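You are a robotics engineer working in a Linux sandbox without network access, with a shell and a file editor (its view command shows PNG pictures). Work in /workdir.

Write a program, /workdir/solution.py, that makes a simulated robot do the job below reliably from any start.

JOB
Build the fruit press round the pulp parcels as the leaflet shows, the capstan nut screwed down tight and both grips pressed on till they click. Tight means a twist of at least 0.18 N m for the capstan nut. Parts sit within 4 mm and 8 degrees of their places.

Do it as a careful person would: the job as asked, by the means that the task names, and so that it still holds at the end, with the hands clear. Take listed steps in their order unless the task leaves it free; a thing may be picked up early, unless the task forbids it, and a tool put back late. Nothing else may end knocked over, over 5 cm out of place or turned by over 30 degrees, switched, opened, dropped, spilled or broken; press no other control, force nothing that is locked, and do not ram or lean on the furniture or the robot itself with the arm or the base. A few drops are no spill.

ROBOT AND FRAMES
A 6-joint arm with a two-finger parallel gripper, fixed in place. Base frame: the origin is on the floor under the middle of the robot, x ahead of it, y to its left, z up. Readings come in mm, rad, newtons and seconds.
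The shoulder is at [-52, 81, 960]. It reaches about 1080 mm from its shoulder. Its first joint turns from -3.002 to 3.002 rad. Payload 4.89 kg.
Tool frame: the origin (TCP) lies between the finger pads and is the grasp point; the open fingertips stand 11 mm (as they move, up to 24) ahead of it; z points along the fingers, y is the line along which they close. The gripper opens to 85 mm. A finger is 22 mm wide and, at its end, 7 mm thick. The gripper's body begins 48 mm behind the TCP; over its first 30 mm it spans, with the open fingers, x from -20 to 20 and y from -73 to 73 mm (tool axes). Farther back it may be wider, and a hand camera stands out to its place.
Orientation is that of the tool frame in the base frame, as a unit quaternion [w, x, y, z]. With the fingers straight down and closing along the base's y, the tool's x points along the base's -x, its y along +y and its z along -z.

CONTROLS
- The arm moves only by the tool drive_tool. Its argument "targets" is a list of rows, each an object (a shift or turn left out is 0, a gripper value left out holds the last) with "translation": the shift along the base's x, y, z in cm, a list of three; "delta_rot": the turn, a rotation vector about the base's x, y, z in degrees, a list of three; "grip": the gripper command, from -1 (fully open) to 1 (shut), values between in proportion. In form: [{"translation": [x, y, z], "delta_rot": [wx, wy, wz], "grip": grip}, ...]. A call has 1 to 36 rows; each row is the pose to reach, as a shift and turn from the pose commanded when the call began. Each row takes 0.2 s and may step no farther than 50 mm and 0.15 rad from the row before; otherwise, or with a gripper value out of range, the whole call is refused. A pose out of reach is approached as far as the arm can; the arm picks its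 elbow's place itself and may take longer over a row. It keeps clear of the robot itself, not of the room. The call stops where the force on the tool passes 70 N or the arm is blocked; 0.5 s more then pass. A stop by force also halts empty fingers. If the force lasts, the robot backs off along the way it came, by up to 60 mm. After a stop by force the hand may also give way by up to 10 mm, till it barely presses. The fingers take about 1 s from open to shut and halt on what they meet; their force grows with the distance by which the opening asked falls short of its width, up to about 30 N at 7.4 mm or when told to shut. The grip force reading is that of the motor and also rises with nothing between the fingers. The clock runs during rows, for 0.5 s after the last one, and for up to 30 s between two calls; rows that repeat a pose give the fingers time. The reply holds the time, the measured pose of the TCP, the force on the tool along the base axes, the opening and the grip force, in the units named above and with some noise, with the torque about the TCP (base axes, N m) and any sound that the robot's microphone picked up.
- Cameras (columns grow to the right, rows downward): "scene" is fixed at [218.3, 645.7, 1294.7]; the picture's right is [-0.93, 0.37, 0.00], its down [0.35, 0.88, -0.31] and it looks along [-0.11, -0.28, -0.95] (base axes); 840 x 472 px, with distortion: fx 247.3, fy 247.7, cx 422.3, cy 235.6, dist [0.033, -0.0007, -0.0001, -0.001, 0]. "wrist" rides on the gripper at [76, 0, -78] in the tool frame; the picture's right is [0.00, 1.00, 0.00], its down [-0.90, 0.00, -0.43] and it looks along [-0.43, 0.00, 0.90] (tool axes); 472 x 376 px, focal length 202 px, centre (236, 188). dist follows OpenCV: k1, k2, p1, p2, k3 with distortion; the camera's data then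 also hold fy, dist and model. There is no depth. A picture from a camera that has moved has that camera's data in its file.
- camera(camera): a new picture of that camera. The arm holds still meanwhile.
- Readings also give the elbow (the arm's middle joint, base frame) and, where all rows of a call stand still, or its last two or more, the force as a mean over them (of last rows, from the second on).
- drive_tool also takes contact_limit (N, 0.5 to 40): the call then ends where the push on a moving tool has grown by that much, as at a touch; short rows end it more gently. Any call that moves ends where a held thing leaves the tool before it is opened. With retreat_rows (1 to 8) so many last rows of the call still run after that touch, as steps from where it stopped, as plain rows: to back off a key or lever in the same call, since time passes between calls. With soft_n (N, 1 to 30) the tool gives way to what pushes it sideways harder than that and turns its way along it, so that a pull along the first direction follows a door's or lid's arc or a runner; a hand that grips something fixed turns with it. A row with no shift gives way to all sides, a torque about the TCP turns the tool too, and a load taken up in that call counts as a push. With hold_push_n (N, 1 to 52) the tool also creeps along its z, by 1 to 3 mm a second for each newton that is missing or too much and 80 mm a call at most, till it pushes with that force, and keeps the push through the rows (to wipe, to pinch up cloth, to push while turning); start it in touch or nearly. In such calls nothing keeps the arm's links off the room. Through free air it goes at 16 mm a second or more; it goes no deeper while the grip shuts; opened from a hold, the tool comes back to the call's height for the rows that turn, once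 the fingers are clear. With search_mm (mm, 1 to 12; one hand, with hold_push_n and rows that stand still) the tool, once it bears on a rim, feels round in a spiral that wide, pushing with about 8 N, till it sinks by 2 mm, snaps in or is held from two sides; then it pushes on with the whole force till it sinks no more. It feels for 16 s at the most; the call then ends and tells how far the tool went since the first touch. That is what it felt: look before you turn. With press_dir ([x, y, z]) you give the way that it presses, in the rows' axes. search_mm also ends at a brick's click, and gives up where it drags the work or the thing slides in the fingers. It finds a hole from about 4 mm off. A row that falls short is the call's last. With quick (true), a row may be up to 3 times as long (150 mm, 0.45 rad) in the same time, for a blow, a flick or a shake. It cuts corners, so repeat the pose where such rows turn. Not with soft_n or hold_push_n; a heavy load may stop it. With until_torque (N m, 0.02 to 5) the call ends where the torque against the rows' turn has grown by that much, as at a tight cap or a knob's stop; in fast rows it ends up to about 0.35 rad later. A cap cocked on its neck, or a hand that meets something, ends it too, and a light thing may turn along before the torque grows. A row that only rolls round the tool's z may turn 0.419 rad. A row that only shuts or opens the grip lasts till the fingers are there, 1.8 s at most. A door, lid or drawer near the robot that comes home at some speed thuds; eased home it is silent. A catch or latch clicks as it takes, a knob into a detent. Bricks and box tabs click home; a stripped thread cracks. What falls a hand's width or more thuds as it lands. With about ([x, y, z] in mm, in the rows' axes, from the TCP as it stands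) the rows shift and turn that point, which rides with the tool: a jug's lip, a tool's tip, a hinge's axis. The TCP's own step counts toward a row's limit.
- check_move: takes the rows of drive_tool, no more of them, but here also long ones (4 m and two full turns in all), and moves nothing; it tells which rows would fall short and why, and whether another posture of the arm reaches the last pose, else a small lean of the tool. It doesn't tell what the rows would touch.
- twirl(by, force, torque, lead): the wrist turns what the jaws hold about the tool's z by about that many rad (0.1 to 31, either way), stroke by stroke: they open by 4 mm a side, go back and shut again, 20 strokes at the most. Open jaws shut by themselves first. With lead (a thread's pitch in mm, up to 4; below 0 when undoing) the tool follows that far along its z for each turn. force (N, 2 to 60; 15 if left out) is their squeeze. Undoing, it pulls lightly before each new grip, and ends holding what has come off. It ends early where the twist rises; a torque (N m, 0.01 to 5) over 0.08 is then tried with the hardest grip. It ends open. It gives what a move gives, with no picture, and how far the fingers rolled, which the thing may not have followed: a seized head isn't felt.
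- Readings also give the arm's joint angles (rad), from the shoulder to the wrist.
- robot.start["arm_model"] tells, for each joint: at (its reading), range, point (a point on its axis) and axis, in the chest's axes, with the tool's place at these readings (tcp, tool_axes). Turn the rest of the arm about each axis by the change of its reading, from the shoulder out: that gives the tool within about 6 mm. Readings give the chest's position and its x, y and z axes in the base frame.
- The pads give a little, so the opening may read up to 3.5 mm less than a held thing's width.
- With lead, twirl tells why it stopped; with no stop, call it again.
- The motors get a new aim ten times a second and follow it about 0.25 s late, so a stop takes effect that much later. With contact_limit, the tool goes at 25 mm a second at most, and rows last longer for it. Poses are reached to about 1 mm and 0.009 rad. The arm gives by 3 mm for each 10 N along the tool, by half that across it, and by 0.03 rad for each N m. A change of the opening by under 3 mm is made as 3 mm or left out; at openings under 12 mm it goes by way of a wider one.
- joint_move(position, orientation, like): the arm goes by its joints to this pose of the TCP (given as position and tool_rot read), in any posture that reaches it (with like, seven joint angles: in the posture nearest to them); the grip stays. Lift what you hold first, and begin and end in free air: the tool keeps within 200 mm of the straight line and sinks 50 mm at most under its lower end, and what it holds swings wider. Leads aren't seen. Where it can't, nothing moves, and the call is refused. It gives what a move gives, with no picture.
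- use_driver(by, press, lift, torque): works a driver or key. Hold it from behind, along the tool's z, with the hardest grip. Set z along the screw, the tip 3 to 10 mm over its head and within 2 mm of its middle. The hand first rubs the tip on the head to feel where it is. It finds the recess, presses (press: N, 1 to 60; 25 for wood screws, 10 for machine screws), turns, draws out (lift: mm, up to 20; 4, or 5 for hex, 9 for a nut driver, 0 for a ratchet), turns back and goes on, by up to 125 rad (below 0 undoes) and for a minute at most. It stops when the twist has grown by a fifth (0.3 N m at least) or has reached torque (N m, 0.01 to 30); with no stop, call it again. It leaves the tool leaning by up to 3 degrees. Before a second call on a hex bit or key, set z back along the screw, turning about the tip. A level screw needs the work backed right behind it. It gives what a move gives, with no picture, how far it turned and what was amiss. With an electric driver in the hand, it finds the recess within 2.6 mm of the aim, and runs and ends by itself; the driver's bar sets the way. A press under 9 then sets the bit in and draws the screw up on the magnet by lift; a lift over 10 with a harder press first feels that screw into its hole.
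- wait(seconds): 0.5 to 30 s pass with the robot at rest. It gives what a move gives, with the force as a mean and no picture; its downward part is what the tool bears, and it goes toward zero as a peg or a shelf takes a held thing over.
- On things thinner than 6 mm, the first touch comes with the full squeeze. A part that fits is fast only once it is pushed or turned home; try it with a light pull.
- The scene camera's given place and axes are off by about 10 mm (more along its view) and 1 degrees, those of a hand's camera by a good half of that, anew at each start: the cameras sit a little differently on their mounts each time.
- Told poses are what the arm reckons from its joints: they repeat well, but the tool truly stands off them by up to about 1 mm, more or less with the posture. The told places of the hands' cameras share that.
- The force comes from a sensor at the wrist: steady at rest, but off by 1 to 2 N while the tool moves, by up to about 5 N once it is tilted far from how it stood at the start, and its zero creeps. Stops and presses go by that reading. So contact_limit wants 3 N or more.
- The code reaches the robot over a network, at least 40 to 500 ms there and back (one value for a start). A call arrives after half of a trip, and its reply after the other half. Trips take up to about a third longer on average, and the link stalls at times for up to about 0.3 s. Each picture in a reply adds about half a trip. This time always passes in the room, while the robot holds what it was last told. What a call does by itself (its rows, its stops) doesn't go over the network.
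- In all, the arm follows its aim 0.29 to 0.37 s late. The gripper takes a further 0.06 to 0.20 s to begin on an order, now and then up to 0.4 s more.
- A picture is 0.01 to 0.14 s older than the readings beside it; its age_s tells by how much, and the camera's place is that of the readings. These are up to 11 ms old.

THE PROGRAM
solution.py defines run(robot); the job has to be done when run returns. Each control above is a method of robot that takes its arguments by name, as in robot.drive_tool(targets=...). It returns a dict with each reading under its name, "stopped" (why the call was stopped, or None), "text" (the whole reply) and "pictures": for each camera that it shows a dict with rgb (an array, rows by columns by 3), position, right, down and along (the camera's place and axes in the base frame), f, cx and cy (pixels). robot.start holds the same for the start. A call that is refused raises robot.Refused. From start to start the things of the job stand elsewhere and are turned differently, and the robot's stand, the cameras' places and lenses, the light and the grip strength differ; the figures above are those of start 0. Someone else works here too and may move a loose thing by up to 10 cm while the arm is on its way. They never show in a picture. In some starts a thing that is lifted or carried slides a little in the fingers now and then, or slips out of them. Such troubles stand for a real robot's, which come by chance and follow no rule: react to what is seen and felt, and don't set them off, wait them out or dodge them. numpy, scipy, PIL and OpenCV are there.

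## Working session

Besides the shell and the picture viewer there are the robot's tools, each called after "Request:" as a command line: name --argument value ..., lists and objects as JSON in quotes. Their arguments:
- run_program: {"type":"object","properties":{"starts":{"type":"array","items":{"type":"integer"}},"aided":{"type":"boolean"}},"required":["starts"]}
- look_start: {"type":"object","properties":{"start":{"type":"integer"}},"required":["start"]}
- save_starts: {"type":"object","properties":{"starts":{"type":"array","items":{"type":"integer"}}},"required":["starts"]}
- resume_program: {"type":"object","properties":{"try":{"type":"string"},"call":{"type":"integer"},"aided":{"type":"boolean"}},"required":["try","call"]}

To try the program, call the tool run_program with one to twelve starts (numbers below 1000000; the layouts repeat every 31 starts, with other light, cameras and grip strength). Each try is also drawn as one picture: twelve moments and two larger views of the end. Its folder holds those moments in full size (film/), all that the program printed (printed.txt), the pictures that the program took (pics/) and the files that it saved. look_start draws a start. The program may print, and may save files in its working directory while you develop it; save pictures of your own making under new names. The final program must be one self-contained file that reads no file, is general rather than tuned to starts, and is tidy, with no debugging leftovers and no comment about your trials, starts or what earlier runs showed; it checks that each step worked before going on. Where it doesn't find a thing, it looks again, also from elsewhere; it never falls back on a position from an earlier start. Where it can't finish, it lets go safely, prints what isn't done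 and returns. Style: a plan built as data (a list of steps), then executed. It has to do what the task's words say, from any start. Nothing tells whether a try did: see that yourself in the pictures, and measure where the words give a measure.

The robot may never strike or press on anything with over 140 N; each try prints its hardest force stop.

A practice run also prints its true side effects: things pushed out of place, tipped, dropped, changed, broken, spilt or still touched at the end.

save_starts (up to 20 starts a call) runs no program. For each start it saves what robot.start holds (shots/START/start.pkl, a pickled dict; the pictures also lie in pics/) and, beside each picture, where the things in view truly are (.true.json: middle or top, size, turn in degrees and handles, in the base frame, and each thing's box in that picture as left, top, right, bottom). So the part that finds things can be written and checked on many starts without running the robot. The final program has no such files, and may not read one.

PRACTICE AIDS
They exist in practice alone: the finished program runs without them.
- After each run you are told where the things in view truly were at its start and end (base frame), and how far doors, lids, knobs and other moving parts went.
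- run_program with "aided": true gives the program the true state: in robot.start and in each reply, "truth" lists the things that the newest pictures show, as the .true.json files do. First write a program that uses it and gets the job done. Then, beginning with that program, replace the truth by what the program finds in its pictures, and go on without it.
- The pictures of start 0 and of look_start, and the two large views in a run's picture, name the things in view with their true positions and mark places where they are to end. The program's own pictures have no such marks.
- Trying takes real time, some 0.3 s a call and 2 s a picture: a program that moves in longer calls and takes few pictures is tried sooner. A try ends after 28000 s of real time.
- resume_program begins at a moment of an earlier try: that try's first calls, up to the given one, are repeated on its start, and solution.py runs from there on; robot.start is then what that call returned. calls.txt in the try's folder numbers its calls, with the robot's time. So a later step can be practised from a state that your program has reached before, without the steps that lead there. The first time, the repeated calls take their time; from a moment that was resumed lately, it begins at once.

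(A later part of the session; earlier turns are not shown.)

View /workdir/v/t.png

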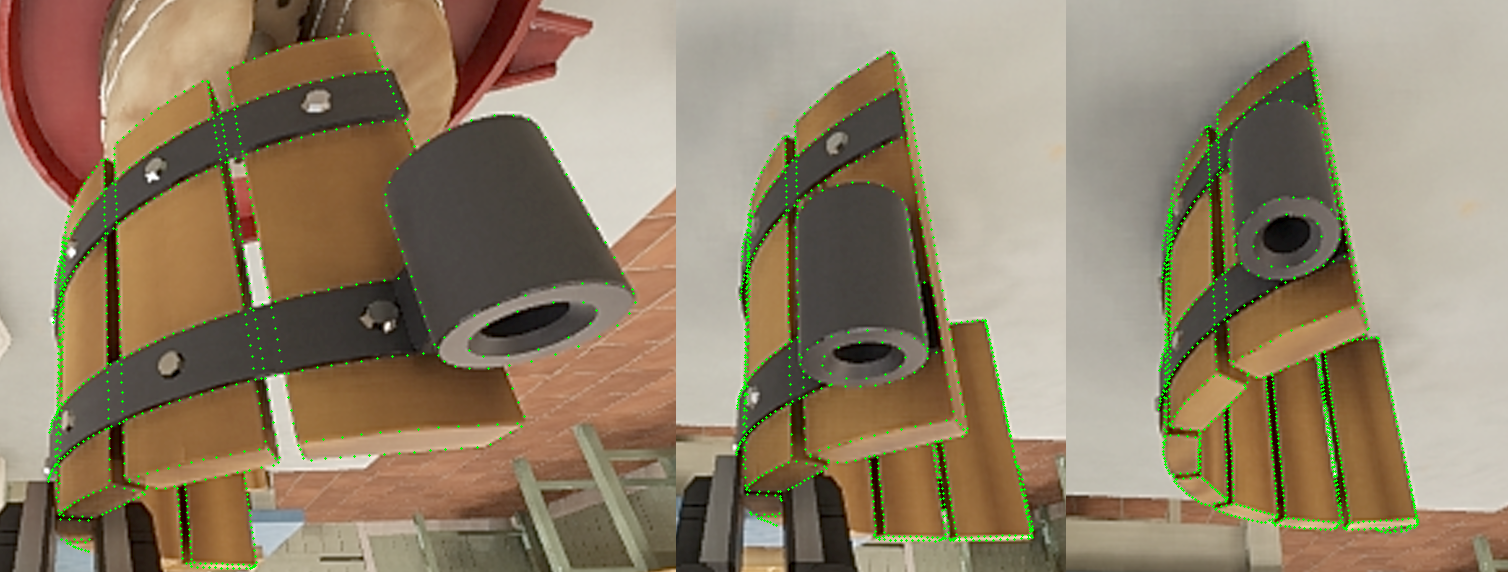

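```bash
cd /workdir && cat build.sh && wc -l src/* && cat src/a_geom.py src/b_parts.py
```

```text
#!/bin/bash
# ./build.sh final | ./build.sh [STOP] [state.pkl] | EXTRA=src/x.py ./build.sh
cd /workdir; cat src/[a-h]_*.py > solution.py
if [ "$1" != final ]; then
  cat $EXTRA /dev/null src/z_debug.py >> solution.py
  echo "STOP = ${1:-None}" >> solution.py
  if [ -n "$2" ]; then python3 -c "
import pickle,sys;b=open('$2','rb').read();print('RESUME = pickle.loads(%r)'%b);print('resume at call',pickle.loads(b)['call'],file=sys.stderr)" >> solution.py; else echo "RESUME = None" >> solution.py; fi
fi
python3 -m py_compile solution.py
  192 src/a_geom.py
  108 src/b_parts.py
   67 src/base.py
  102 src/c_fit.py
  223 src/d_find.py
  177 src/e_arm.py
  201 src/f_plan.py
  202 src/g_scene.py
  197 src/h_job.py
   21 src/x1.py
   24 src/x2.py
   16 src/x3.py
    8 src/x4.py
   90 src/z_debug.py
 1628 total
"""Builds the fruit press: finds the parts with the wrist camera and fits them in the leaflet's order."""
import itertools
from collections import namedtuple
from functools import cached_property, lru_cache

import cv2
import numpy as np
from scipy.spatial import ConvexHull, cKDTree
from scipy.spatial.transform import Rotation

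# ---------------------------------------------------------------- poses (4 x 4, mm and rad)

DEG = np.pi / 180
UP = np.array([0.0, 0.0, 1.0])


def shift(x=0.0, y=0.0, z=0.0):
    pose = np.eye(4)
    pose[:3, 3] = x, y, z
    return pose


def turn(x=0.0, y=0.0, z=0.0):
    pose = np.eye(4)
    pose[:3, :3] = cv2.Rodrigues(np.array([x, y, z], float))[0]
    return pose


def twist(six):
    return shift(*six[:3]) @ turn(*six[3:6])


def inverse(pose):
    back = np.eye(4)
    back[:3, :3] = pose[:3, :3].T
    back[:3, 3] = -pose[:3, :3].T @ pose[:3, 3]
    return back


def apply(pose, points):
    return np.asarray(points, float) @ pose[:3, :3].T + pose[:3, 3]


def rotvec(pose):
    return Rotation.from_matrix(pose[:3, :3]).as_rotvec()


def heading(pose):
    return np.arctan2(pose[1, 0], pose[0, 0])


def wrap(angle):
    return (angle + np.pi) % (2 * np.pi) - np.pi


def norm(vector):
    return np.linalg.norm(vector, axis=-1)


def gap(a, b):
    """Level distance between the origins of two poses."""
    return norm(a[:2, 3] - b[:2, 3])


# ---------------------------------------------------------------- shapes made of convex solids

def box(x0, x1, y0, y1, z0, z1):
    return np.array(list(itertools.product((x0, x1), (y0, y1), (z0, z1))), float)


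def arc(radius, start=0.0, end=360.0, count=37):
    angles = np.linspace(start, end, count) * DEG
    return radius * np.c_[np.cos(angles), np.sin(angles)]


def prism(outline, *heights):
    return np.array([(x, y, z) for z in heights for x, y in outline], float)


def lathe(profile, x=0.0, y=0.0, count=37):
    return np.vstack([prism(arc(r, count=count)[:-1] + (x, y), z) for r, z in profile])


def ring(radius, z, x=0.0, y=0.0):
    return prism(arc(radius, count=int(np.clip(2 * radius, 13, 73))) + (x, y), z)


def spun(solid, degrees):
    return apply(turn(z=degrees * DEG), solid)


def faces_of(solid):
    faces = ConvexHull(solid).equations
    return faces[np.unique(faces.round(4), axis=0, return_index=True)[1]]


def depth_outside(solids_faces, points):
    """About how far each point lies outside the nearest of the convex solids; below 0 inside."""
    return np.min([(points @ faces[:, :-1].T + faces[:, -1]).max(1) for faces in solids_faces], 0)


class Shape:
    """Convex solids; hollow ones hide nothing, unseen ones only take up room; lines lie on top faces, bands on sides."""

    def __init__(self, solids, hollow=(), lines=(), bands=(), unseen=(), crease=28.0, step=2.0):
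        self.solids, self.filled = list(solids) + list(hollow), list(solids) + list(unseen)
        self.faces = [faces_of(solid) for solid in solids]
        self.corners = np.vstack(self.solids + list(lines) + list(bands))
        edges, first = [], 0
        for solid in self.solids:
            hull = ConvexHull(solid)
            for one, others in enumerate(hull.neighbors):
                for other in others[others > one]:
                    left, right = hull.equations[one, :3], hull.equations[other, :3]
                    if left @ right < 0.9999:
                        ends = np.intersect1d(hull.simplices[one], hull.simplices[other])
                        edges.append((*(ends + first), *left, *right, left @ right < np.cos(crease * DEG)))
            first += len(solid)
        for number, line in enumerate([*lines, *bands]):
            facing = [UP if number < len(lines) else np.cross(run, UP) for run in np.diff(line, axis=0)]
            edges += [(first + i, first + i + 1, *normal, *normal, True) for i, normal in enumerate(facing)]
            first += len(line)
        edges = np.array(edges)
        ends = edges[:, :2].astype(int)
        lengths = norm(self.corners[ends[:, 1]] - self.corners[ends[:, 0]])
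        counts = np.maximum(1, np.round(lengths / step)).astype(int)
        self.share = np.concatenate([(np.arange(n) + 0.5) / n for n in counts])[:, None]
        self.ends, edges = np.repeat(ends, counts, 0), np.repeat(edges, counts, 0)
        start, end = self.corners[self.ends[:, 0]], self.corners[self.ends[:, 1]]
        self.points = start + self.share * (end - start)
        self.tangents = (end - start) / norm(end - start)[:, None]
        self.left, self.right, self.sharp = edges[:, 2:5], edges[:, 5:8], edges[:, 8] > 0
        self.middle = (self.corners.min(0) + self.corners.max(0)) / 2
        self.radius = norm(self.corners - self.middle).max()

    @cached_property
    def skin(self):
        """Points spread over the whole surface."""
        cell = 3.0 if self.radius < 200 else 12.0
        points = [self.points]
        for solid in self.filled:
            for triangle in solid[ConvexHull(solid).simplices]:
                count = int(norm(triangle - np.roll(triangle, 1, 0)).max() / cell) + 1
                points.append(np.array([(i, j, count - i - j) for i in range(count + 1)
                                        for j in range(count + 1 - i)]) @ triangle / count)
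        points = np.vstack(points)
        return points[np.unique(np.round(points / cell), axis=0, return_index=True)[1]]

    def edges_facing(self, eye):
        """Indices of the edge points that lie on a crease or on the outline, seen from the eye."""
        rays = eye - self.points
        left, right = (rays * self.left).sum(1) > 0, (rays * self.right).sum(1) > 0
        return np.flatnonzero((left != right) | (self.sharp & left))

    def hides(self, eye, points, swell):
        """Which points the solids, swollen by so many mm, hide from the eye."""
        hidden = np.zeros(len(points), bool)
        rays = points - eye
        along = np.clip(rays @ (self.middle - eye) / (rays * rays).sum(1), 0, 1)
        near = np.flatnonzero(norm(eye + along[:, None] * rays - self.middle) < self.radius + 3)
        for faces in self.faces if len(near) else ():
            start = points[near] @ faces[:, :3].T + faces[:, 3] - swell
            slope = faces[:, :3] @ eye + faces[:, 3] - swell - start
            cross = -start / np.where(np.abs(slope) < 1e-9, 1e-9, slope)
            enter = np.where(slope < 0, cross, 0).max(1).clip(0)
            leave = np.where(slope >= 0, cross, 1).min(1)
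            hidden[near] |= enter < leave
        return hidden


def hand_solids(opening):
    """The gripper's pads and links at this opening, then its body and camera, in the tool frame."""
    side = opening / 2
    reach = np.sqrt(57.5 ** 2 - (side - 5.7) ** 2)
    swing = np.arctan2(37, 44) - np.arctan2(side - 5.7, reach)
    tip, joint = reach - 33.2, np.array([side + 7.5, reach - 77.5])
    outer = joint + (18, -6.5)
    knuckle = np.array([30.6, -83.5]) + turn(z=swing)[:2, :2] @ (31.5, -3.7)

    def link(half_width, *pivots):
        return [(x, *(pivot + rim)) for x in (-half_width, half_width)
                for pivot in pivots for rim in arc(6.5, 0, 315, 8)]

    pad = [(x, side + y, tip + z) for x in (-11, 11) for y, z in ((0, 0), (7, 0), (13, -30), (13, -38), (0, -38))]
    finger = [pad, link(13.5, joint, outer), link(19.5, joint, np.array([13.2, -77.5])),
              link(13.5, outer, knuckle), link(8, knuckle, np.array([30.6, -83.5]))]
    camera = [(x, y, z) for y in (-15, 15) for x, z in ((68, -93), (93, -81), (105, -106), (80, -118))]
    stalk = [(x, y, z) for y in (-7, 7) for x, z in ((30, -136), (30, -122), (80, -100), (80, -114))]
    body = [np.vstack([box(-16, 16, -22, 22, -50, -48), box(-16, 16, -41, 41, -92, -76)]),
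            lathe([(39, -290), (39, -98), (30, -88)], count=13), box(-57, -30, -19, 19, -126, -83), camera, stalk]
    fingers = [np.array(part) * (1, sign, 1) for part in finger for sign in (1, -1)]
    return fingers + [np.array(part, float) for part in body]


# ---------------------------------------------------------------- the parts, each in its own frame

FLOOR, SPINDLE_TOP = 56.0, 212.0
EYE_X, EYE_Y, EYE_TOP = 83.5, 11.5, 80.0
PIN_X, ARM_TOP, PIN_TOP = 55.5, 10.2, 25.0
PRONG = 29.0


def pan_shape():
    lug = [(x, y, z) for y in (-7, 7) for x, z in ((70.8, FLOOR), (79.2, FLOOR), (79.2, 64.2), (74.2, 64.2))]
    rib = [(x, y, z) for x in (61.2, 72.3) for y, z in ((-1.3, FLOOR), (1.3, FLOOR), (0, 64.7))]
    spout = [(side * x, -y, z) for side in (1, -1)
             for x, y, z in ((16.7, 97, 65), (13.7, 97, 54), (11.1, 127, 56.2), (9.1, 127, 48))]
    spindle = lathe([(6.9, FLOOR), (6.9, 208), (4.5, SPINDLE_TOP)], count=25)
    feet = [spun(lathe([(13, 0), (8, 12)], 98, 0, 9), 45 + 90 * k) for k in range(4)]
    return Shape([spindle, np.array(spout)] + [spun(lug, 45 + 90 * k) for k in range(4)] + [spun(rib, 0), spun(rib, 180)],
                 hollow=[lathe([(94, 52.8), (98.4, 67.1)], count=73)], lines=[ring(94.3, 67.1)],
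                 unseen=feet + [lathe([(94, 52), (94, FLOOR)])])


def washer_shape(radius, thickness, hub, height):
    return Shape([lathe([(radius, 0), (radius, thickness)], count=49), lathe([(hub, thickness), (hub, height)])],
                 lines=[ring(7.8, height)], step=1.5)


def parcel_shape():
    def outline(inset):
        start = np.arcsin((19.6 + inset) / (55.5 - inset)) / DEG
        bow = arc(55.5 - inset, start, 180 - start, 21)
        return np.vstack([bow, [(bow[-1, 0] + 3.6, 14.5 + inset), (bow[0, 0] - 3.6, 14.5 + inset)]]) - (0, 35)
    layers = ((3.7, 0), (1.1, 1.8), (0, 6.1))
    return Shape([np.vstack([prism(outline(inset), z, 58 - z) for inset, z in layers])], crease=80)


def half_shape():
    stave = prism(np.vstack([arc(68.9, 79.2, 100.8, 5), arc(60.2, 100.8, 79.2, 2)]), 0, 85)
    eyes = [lathe([(8.4, 56.5), (8.4, EYE_TOP)], x, EYE_Y, 25) for x in (EYE_X, -EYE_X)]
    return Shape([spun(stave, 25.1 * k) - (0, 40, 0) for k in range(-3, 4)] + [eye - (0, 40, 0) for eye in eyes],
                 lines=[ring(4, EYE_TOP, x, EYE_Y - 40) for x in (EYE_X, -EYE_X)])


def board_shape():
    def tooth(*section):
        return np.array([(x, y, z) for y in (-8.1, 8.1) for x, z in section], float)
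    outer = tooth((38.6, 29.2), (39.7, 35), (42.3, 35), (42.3, 29.2))
    return Shape([prism(arc(58, 1.5, 178.5, 25) - (0, 29.5), 0, 11.5), box(-42.3, 42.3, -8.1, 8.1, 11.5, 29.2),
                  tooth((-9.1, 29.2), (-8.8, 35), (8.8, 35), (9.1, 29.2)), outer, outer * (-1, 1, 1)])


def nut_shape():
    ends = [lathe([(radius, low), (radius, high)], x, 0, 21) for x in (PIN_X, -PIN_X)
            for radius, low, high in ((10.8, 0, ARM_TOP), (3.2, ARM_TOP, PIN_TOP))]
    return Shape([lathe([(14.7, 0), (14.7, 28)]), box(-PIN_X, PIN_X, -6.9, 6.9, 0.1, ARM_TOP - 0.1)] + ends,
                 lines=[ring(7.5, 28)], step=1.5)


def staple_shape():
    prongs = [lathe([(1.8, 0), (2.9, 2.5), (2.9, PRONG)], x, 0, 17) for x in (EYE_Y, -EYE_Y)]
    return Shape([box(-17.7, 17.7, -3.6, 3.6, PRONG, 50)] + prongs, step=1.0)


SHAPES = {
    "pan": pan_shape(),
    "disc": washer_shape(58.5, 3.5, 12.4, 36),
    "parcel": parcel_shape(),
    "half": half_shape(),
    "staple": staple_shape(),
    "holder": Shape([box(-30, 30, -35, 35, 0, 20)]),
    "board": board_shape(),
    "block": Shape([box(-46, 46, -12, 12, 0, 24)]),
    "plate": washer_shape(42, 5.9, 15.9, 18),
    "nut": nut_shape(),
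    "grip": Shape([lathe([(8.9, 0), (10, 14), (11.7, 30), (11.2, 36), (9.4, 42)], count=25)], crease=40, step=1.0),
}
SHAPES["bowl"] = Shape(SHAPES["pan"].solids[:1], hollow=SHAPES["pan"].solids[-1:], lines=[ring(94.3, 67.1)])
RACK_SEATS = [shift(0, y, 4) for y in (20, -20)]
SHAPES["rack"] = Shape(SHAPES["holder"].solids + [apply(seat, SHAPES["staple"].solids[0]) for seat in RACK_SEATS])
SHAPES["leaflet"] = Shape([np.array([(x, y, z) for y in (-217, 217) for x, z in ((0, 0), (147, 273), (190, 0))], float)], step=9)

# How many times a part looks the same in a turn about its z axis; round ones count as ROUND.
ROUND = 24
SYMMETRY = {"disc": ROUND, "plate": ROUND, "grip": ROUND, "block": 2, "staple": 2, "nut": 2, "rack": 2, "holder": 2}
# How a part lies on the table where it does not stand on its base.
LYING = {"grip": shift(0, 21, 8.9) @ turn(x=84.7 * DEG)}
# Changes of pose that leave a part's outline much the same.
LOOKALIKES = {"half": [shift(y=-40) @ turn(z=side * 25.1 * DEG) @ shift(y=40) for side in (1, -1)],
              "grip": [inverse(LYING["grip"]) @ turn(z=np.pi) @ LYING["grip"]]}
# Colours as (mean, spread) of log red/green, log green/blue and log red, all relative to the table top.
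RED = ((0.95, 0.06, -0.15), (0.33, 0.08, 0.5))
PINE = ((0.26, 0.43, 0.0), (0.07, 0.11, 0.28))
BRASS = ((0.32, 1.1, 0.0), (0.14, 0.3, 0.35))
IRON = ((0.05, -0.03, -1.25), (0.07, 0.09, 0.36))
COLOURS = {
    "pan": [RED],
    "nut": [RED],
    "parcel": [((0.14, 0.21, 0.05), (0.045, 0.055, 0.22))],
    "half": [((0.37, 0.5, -0.3), (0.07, 0.12, 0.38)), ((0.15, 0.12, -1.25), (0.12, 0.18, 0.25))],
    "board": [PINE],
    "holder": [PINE],
    "rack": [PINE, BRASS],
    "staple": [BRASS],
    "block": [((0.42, 0.32, -0.6), (0.075, 0.09, 0.36))],
    "plate": [IRON],
    "grip": [((0.46, 0.38, 0.0), (0.12, 0.17, 0.2))],
    "leaflet": [((0.45, 0.2, -0.3), (0.17, 0.17, 0.6)), ((0.2, 0.2, -0.1), (0.05, 0.1, 0.5))],
}
```

```bash
cd /workdir && cat src/c_fit.py src/d_find.py
```

```text
# ---------------------------------------------------------------- fitting shapes to pictures

class View:
    """A wrist picture with the told place of its camera and the state of the hand."""

    def __init__(self, picture, tool, opening):
        self.rgb = np.ascontiguousarray(picture["rgb"])
        self.focal, self.centre = picture["f"], np.array([picture["cx"], picture["cy"]]) - 0.5
        self.told = shift(*picture["position"])
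        axes = np.c_[picture["right"], picture["down"], picture["along"]]
        self.told[:3, :3] = Rotation.from_matrix(axes).as_matrix()
        self.camera, self.tool, self.opening = self.told, tool, opening
        self.hand = Shape(hand_solids(opening)[:10], step=50)
        mix = np.array([[0.3, 0.5, 0.2], [0.8, -0.8, 0], [0, 0.6, -0.6]], np.float32)
        self.tones = self.rgb.astype(np.float32) @ mix.T
        self.maps = {}

    def project(self, points, camera=None):
        local = apply(inverse(self.camera if camera is None else camera), points)
        return local[..., :2] / np.maximum(local[..., 2:], 1.0) * self.focal + self.centre

    def inside(self, pixels, margin=3):
        return ((pixels > margin) & (pixels < np.array(self.rgb.shape[1::-1]) - 1 - margin)).all(-1)

    def on_level(self, pixels, z):
        """Where the rays through these pixels meet the level plane at height z."""
        flat = (np.asarray(pixels, float) - self.centre) / self.focal
        rays = np.concatenate([flat, np.ones_like(flat[..., :1])], -1) @ self.camera[:3, :3].T
        return self.camera[:3, 3] + rays * (z - self.camera[2, 3]) / np.minimum(rays[..., 2:], -1e-3)

    def visible(self, shape, pose, others=()):
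        """Indices of the shape's edge points that this picture should show."""
        eye = self.camera[:3, 3]
        index = shape.edges_facing(apply(inverse(pose), eye))
        index = index[self.inside(self.project(apply(pose, shape.points[index])))]
        screens = [(shape, pose, -0.15), (self.hand, self.tool, 1.2)] + [(*other, 0.3) for other in others]
        for screen, place, swell in screens:
            points = apply(inverse(place) @ pose, shape.points[index])
            index = index[~screen.hides(apply(inverse(place), eye), points, swell)]
        return index

    def find_edges(self, points, tangents, reach):
        """Looks across each expected edge; gives the best edge's pixel, the normal and the edge's contrast."""
        pixels = self.project(points)
        along = self.project(points + 0.5 * tangents) - pixels
        foreshortened = norm(along) < 0.1 * self.focal / norm(points - self.camera[:3, 3])
        along /= norm(along)[:, None] + 1e-9
        normals = along[:, ::-1] * (1, -1)
        offsets = np.arange(-np.ceil(reach) - 1.5, np.ceil(reach) + 1.6, 0.5)
        grid = pixels[:, None] + offsets[:, None] * normals[:, None]
        profile = sum(cv2.remap(self.tones, (grid + side * along[:, None]).astype(np.float32), None,
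                                cv2.INTER_CUBIC, borderMode=cv2.BORDER_REPLICATE) for side in (-1, 0, 1)) / 3
        slope = norm(profile[:, 2:] - profile[:, :-2])
        before, here, after = slope[:, :-2], slope[:, 1:-1], slope[:, 2:]
        offsets = offsets[2:-2]
        merit = np.where((here >= before) & (here > after), np.sqrt(here), 0) * np.exp(-(offsets / reach) ** 2)
        best = (np.arange(len(points)), merit.argmax(1))
        bend = np.minimum(before[best] - 2 * here[best] + after[best], -1e-6)
        offset = offsets[best[1]] + np.clip(0.25 * (before[best] - after[best]) / bend, -0.5, 0.5)
        contrast = np.where((merit[best] > 0) & ~foreshortened, here[best], 0)
        return pixels + offset[:, None] * normals, normals, contrast


def fit_edges(scene, spread, reaches):
    """Finds the numbers x, each expected within its spread of 0, that lay the shapes on the pictures' edges.

    scene(x) lists (view, camera pose, shape, shape's pose, other shapes that may hide it).
    Gives x, the share of the expected edge points that were found and their count.
    """
    spread = np.asarray(spread, float)
    x, agreement, count = np.zeros(len(spread)), 0.0, 0
    for reach in reaches:
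        found = []
        for view, camera, shape, pose, others in scene(x):
            view.camera = camera
            index = view.visible(shape, pose, others)
            found.append((index, *view.find_edges(apply(pose, shape.points[index]),
                                                  shape.tangents[index] @ pose[:3, :3].T, reach))
                         if len(index) else (index, np.zeros((0, 2)), np.zeros((0, 2)), np.zeros(0)))
        contrast = np.concatenate([entry[3] for entry in found])
        count = len(contrast)
        if count < 12:
            return x, 0.0, count
        trust = contrast ** 2 / (contrast ** 2 + 8.0 ** 2)

        def misses(values):
            return np.concatenate([((view.project(apply(pose, shape.points[index]), camera) - pixels) * normals).sum(1)
                                   for (view, camera, shape, pose, _), (index, pixels, normals, _)
                                   in zip(scene(values), found)])

        miss = misses(x)
        slopes = np.array([(misses(x + 1e-3 * step) - miss) * 1e3 for step in np.diag(spread)]).T
        change, scale = np.zeros(len(x)), max(0.35, 0.25 * reach)
        for _ in range(6):
            weight = trust / (1 + ((miss + slopes @ change) / scale) ** 2) / (3 * scale) ** 2
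            normal = slopes.T @ (slopes * weight[:, None]) + np.eye(len(x))
            change = -np.linalg.solve(normal, slopes.T @ (weight * miss) + x / spread)
        x = x + change * spread
        agreement = np.mean(trust * (np.abs(miss + slopes @ change) < 0.7))
    return x, agreement, count


# ---------------------------------------------------------------- finding parts in pictures

class Thing:
    """Something on the table or on the press, with the pose it is believed to have."""

    def __init__(self, kind, pose, score=1.0):
        self.kind, self.pose, self.score = kind, pose, score
        self.shape = SHAPES[kind]

    @property
    def middle(self):
        return apply(self.pose, self.shape.middle)


def screens(things):
    return [(thing.shape, thing.pose) for thing in things]


def nudged(pose, dx, dy, dz, yaw):
    return shift(*pose[:3, 3] + (dx, dy, dz)) @ turn(z=yaw) @ shift(*-pose[:3, 3]) @ pose


def silhouette(view, solids, pose, corner=(0, 0), size=None):
    mask = np.zeros(view.rgb.shape[:2] if size is None else (size, size), np.float32)
    for solid in solids:
        outline = np.clip(view.project(apply(pose, solid)) - corner, -4000, 4000)
        cv2.fillConvexPoly(mask, cv2.convexHull((outline * 8).astype(np.int32)), 1.0, cv2.LINE_8, 3)
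    return mask


def fringe(mask, width):
    return cv2.dilate(mask, cv2.getStructuringElement(cv2.MORPH_ELLIPSE, (2 * width + 1,) * 2)) - mask


def table_tint(view):
    """The commonest nearly grey tint in the picture, as log red/green and log green/blue."""
    logs = np.log(view.rgb[:230].reshape(-1, 3) + 4.0)
    tints = -np.diff(logs[(logs[:, 1] > 4.3) & (logs.max(1) < 5.5)])
    counts, bins, _ = np.histogram2d(*tints.T, bins=50, range=[(-0.25, 0.25)] * 2)
    peak = np.unravel_index(cv2.GaussianBlur(counts, None, 1.5).argmax(), counts.shape)
    return bins[list(peak)] + 0.005


class Finder:
    """Finds parts that rest on the table, by colour, outline and edges."""

    def __init__(self, table, tint):
        self.table, self.tint, self.top = table, tint, faces_of(arc(2000))

    def likeness(self, view, kind):
        """How much each pixel looks like the part, from 0 to 1, and NaN where the hand is in the way."""
        if kind not in view.maps:
            logs = np.log(view.rgb.astype(np.float32) + 4)
            tint = -np.diff(logs) - self.tint.astype(np.float32)
            free = cv2.dilate(silhouette(view, hand_solids(view.opening)[:11], view.tool), np.ones((5, 5))) == 0
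            grey = free & (np.abs(tint).max(-1) < 0.06) & (logs[..., 1] > 4.2)
            light = logs[..., 0] - (np.median(logs[..., 0][grey]) if grey.any() else 5.1)
            if kind == "table":
                like = (np.abs(tint).max(-1) < 0.11) & (light > -1.0)
            elif kind == "disc":
                dots = cv2.morphologyEx(light, cv2.MORPH_BLACKHAT, np.ones((7, 7)))
                plain = (np.abs(cv2.blur(tint, (5, 5)) - (0.04, 0.01)).max(-1) < 0.09) & (cv2.blur(light, (7, 7)) > -0.6)
                like = np.clip(cv2.blur(cv2.dilate(dots, np.ones((7, 7))) * plain, (5, 5)) * 4 - 0.25, 0, 1)
            else:
                colour = np.dstack([tint, light])
                like = np.max([1 / (1 + ((((colour - mean) / spread) ** 2).sum(-1) / 6) ** 3)
                               for mean, spread in COLOURS[kind]], 0)
            view.maps[kind] = np.where(free, like, np.nan).astype(np.float32)
        return view.maps[kind]

    def at_points(self, views, kind, points):
        """The likeness at a grid of points in the room, averaged over the pictures that show them."""
        values = np.array([cv2.remap(self.likeness(view, kind), view.project(points).astype(np.float32), None,
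                                     cv2.INTER_NEAREST, borderValue=np.nan) for view in views])
        return np.nansum(values, 0) / (np.isfinite(values).sum(0) + 0.3)

    def grid(self, centre, span, height, cell=3.0):
        steps = np.arange(-span, span, cell)
        x, y = np.meshgrid(centre[0] + steps, centre[1] + steps)
        return np.dstack([x, y, np.full_like(x, self.table + height)])

    def resting(self, kind, point, yaw):
        return shift(point[0], point[1], self.table) @ turn(z=yaw) @ LYING.get(kind, np.eye(4))

    def find_top(self, views, centre):
        """Outlines the table top, so that the floor is not taken for a part."""
        points = self.grid(centre, 900, 0, 6.0)
        bare = cv2.morphologyEx((self.at_points(views, "table", points) > 0.6).astype(np.uint8), cv2.MORPH_OPEN, np.ones((5, 5)))
        _, labels, stats, _ = cv2.connectedComponentsWithStats(bare)
        if len(stats) > 1:
            outline = points[labels == 1 + stats[1:, cv2.CC_STAT_AREA].argmax(), :2].astype(np.float32)
            self.top = faces_of(cv2.approxPolyDP(cv2.convexHull(outline), 6, True)[:, 0])

    def likely_spots(self, views, kind, centre, span, count):
        """The places where a patch of the part's colour and size stands out."""
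        corners = apply(LYING.get(kind, np.eye(4)), SHAPES[kind].corners)
        extent = np.ptp(corners, axis=0)
        points = self.grid(centre, span, {"pan": FLOOR, "disc": 3}.get(kind, 0.6 * extent[2]))
        over_top = depth_outside([self.top], points[..., :2].reshape(-1, 2)).reshape(points.shape[:2]) < 0
        like = (self.at_points(views, kind, points) * over_top).astype(np.float32)
        size = 0.11 * np.sqrt(extent[0] * extent[1])
        patch = cv2.GaussianBlur(like, None, size) - cv2.GaussianBlur(like, None, 2.2 * size)
        peaks = (patch >= cv2.dilate(patch, np.ones((int(3 * size),) * 2))) & (patch > 0.05)
        peaks &= norm(points[..., :2] - SHOULDER[:2]) < FARTHEST
        return points[peaks][np.argsort(-patch[peaks])][:count]

    def best_views(self, views, kind, point):
        """The pictures that show the surroundings of the point, the clearest first."""
        around = np.asarray(point) + prism(arc(0.7 * SHAPES[kind].radius, count=13), 0)[None]
        ranked = []
        for view in views:
            ray = view.camera[:3, 3] - point
            shown = np.isfinite(cv2.remap(self.likeness(view, kind), view.project(around).astype(np.float32), None,
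                                          cv2.INTER_NEAREST, borderValue=np.nan)).mean()
            if shown > 0.6:
                ranked.append((shown ** 3 * ray[2] / (ray @ ray), view))
        return [view for _, view in sorted(ranked, key=lambda entry: -entry[0])]

    def sweep(self, view, kind, point):
        """Slides and turns the part's outline over the picture near the point; gives the best distinct poses."""
        shape = SHAPES[kind]
        scale = view.focal / norm(view.camera[:3, 3] - point)
        centre = view.project(point).round()
        half, play = int(1.5 * shape.radius * scale) + 8, int((8 + 0.4 * min(shape.radius, 100)) * scale) + 2
        patch = cv2.warpAffine(self.likeness(view, kind), np.c_[np.eye(2), half + play - centre], (2 * (half + play) + 1,) * 2,
                               flags=cv2.INTER_NEAREST, borderValue=np.nan)
        patch = np.nan_to_num(patch, nan=0.3)
        repeats = 1 if kind in LYING else SYMMETRY.get(kind, 1)
        tries = []
        for yaw in np.arange(0, 2 * np.pi / repeats, 10 * DEG if repeats < ROUND else 7):
            pose = self.resting(kind, point, yaw)
            mask = silhouette(view, shape.solids[kind == "pan":], pose, centre - half, 2 * half + 1)
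            rim = fringe(mask, max(2, int(7 * scale)))
            match = cv2.matchTemplate(patch, mask / (mask.sum() + 1) - rim / (rim.sum() + 1), cv2.TM_CCORR)
            _, score, _, spot = cv2.minMaxLoc(match)
            moved = view.on_level([centre, centre + spot - play], point[2])
            tries.append((score, shift(*moved[1] - moved[0]) @ pose))
        scores = np.array([score for score, _ in tries])
        peaks = np.flatnonzero((scores >= np.roll(scores, 1)) & (scores >= np.roll(scores, -1))
                               & (scores > max(0.25, scores.max() - 0.12)))
        return [tries[i][1] for i in sorted(peaks, key=lambda i: -scores[i])[:3]]

    def contrast(self, view, kind, pose):
        """How much more the inside of the part's outline looks like it than the fringe outside does."""
        like, mask = self.likeness(view, kind), silhouette(view, SHAPES[kind].solids[kind == "pan":], pose)
        inner, outer = (like[(area > 0) & np.isfinite(like)] for area in (mask, fringe(mask, 4)))
        return inner.mean() - outer.mean() if len(inner) and len(outer) else 0.0

    def rated(self, views, kind, pose):
        """The part that fits the pictures near this pose, scored by its edges and its colour."""
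        fitted, agreement, _ = refine(views, kind, pose, (8, 8, 0.7, 0.15), (6, 4, 3, 2, 1.5))
        if agreement < 0.6 and SHAPES[kind].radius > 50:
            fitted, agreement, _ = max((fitted, agreement, 0), refine(views, kind, pose, (14, 14, 0.7, 0.2), (15, 12, 9, 6, 3, 1.5)),
                                       key=lambda fit: fit[1])
        contrast = np.mean([self.contrast(view, kind, fitted) for view in views])
        return Thing(kind, fitted, agreement + 0.5 * contrast if agreement > 0.3 and contrast > 0.2 else 0.0)

    def best_fit(self, views, kind, poses):
        """The best scoring part near one of these poses or near a pose that looks like it."""
        best = max((self.rated(views, kind, pose) for pose in poses), key=lambda thing: thing.score)
        for _ in range(3 if best.score else 0):
            rivals = [self.rated(views, kind, best.pose @ change) for change in LOOKALIKES.get(kind, ())]
            rival = max([best] + rivals, key=lambda thing: thing.score)
            if rival is best:
                break
            best = rival
        return best

    def find(self, views, kind, centre, span, count=9):
        """Everything within the span of the centre that may be such a part, the likeliest first."""
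        found = []
        for spot in self.likely_spots(views, kind, centre, span, count):
            chosen = self.best_views(views, kind, spot)[:3]
            poses = self.sweep(chosen[0], kind, spot) if chosen else []
            if poses:
                found.append(self.best_fit(chosen, kind, poses))
        return sorted((thing for thing in found if thing.score > 0.55), key=lambda thing: -thing.score)

    def find_leaflet(self, views, pan):
        """The leaflet's stand behind the pan, told by its three rows of four drawings."""
        out = bearing(pan[:3, 3])
        centre = pan[:3, 3] + 250 * np.array([np.cos(out), np.sin(out), 0])
        rows = [(back, cv2.GaussianBlur(self.at_points(views, "leaflet", self.grid(centre, 600, height, 6.0)), None, 1.5))
                for back, height in ((22, 41), (64, 119), (105, 195))]
        best = (0.2, None)
        for yaw in out + np.arange(-60, 61, 3) * DEG:
            total = np.zeros((100, 100))
            for back, like in rows:
                for side in range(-4, 5):
                    x, y = 50 + np.round(turn(z=yaw)[:2, :2] @ (back, 52.5 * side) / 6).astype(int)
                    total += like[y:y + 100, x:x + 100] * (1 / 12 if side % 2 else -1 / 15)
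            if total.max() > best[0]:
                y, x = np.unravel_index(total.argmax(), total.shape)
                best = (total.max(), self.resting("leaflet", centre + (6 * x - 300, 6 * y - 300, 0), yaw))
        return None if best[1] is None else Thing("leaflet", best[1], best[0])


def refine(views, kind, pose, spread, reaches, others=()):
    """Shifts a part and turns it about the upright until its edges fit the pictures."""
    def scene(x):
        return [(view, view.camera, SHAPES[kind], nudged(pose, *x), others) for view in views]
    x, agreement, count = fit_edges(scene, spread, reaches)
    return nudged(pose, *x), agreement, count


def overlap(one, other):
    """Whether two things would take up the same room."""
    if norm(one.middle - other.middle) > one.shape.radius + other.shape.radius:
        return False
    return any((depth_outside(a.shape.faces, apply(inverse(a.pose) @ b.pose, b.shape.skin[::3])) < -1.5).mean() > 0.03
               for a, b in ((one, other), (other, one))) or norm(one.middle - other.middle) < 12


def choose(candidates, wanted, known):
    """Picks the best candidates, as many of each kind as are wanted, that leave room for each other."""
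    chosen = []
    for thing in sorted(candidates, key=lambda thing: -thing.score):
        if (sum(other.kind == thing.kind for other in chosen) < wanted.count(thing.kind)
                and not any(overlap(thing, other) for other in known + chosen)):
            chosen.append(thing)
    return chosen
```

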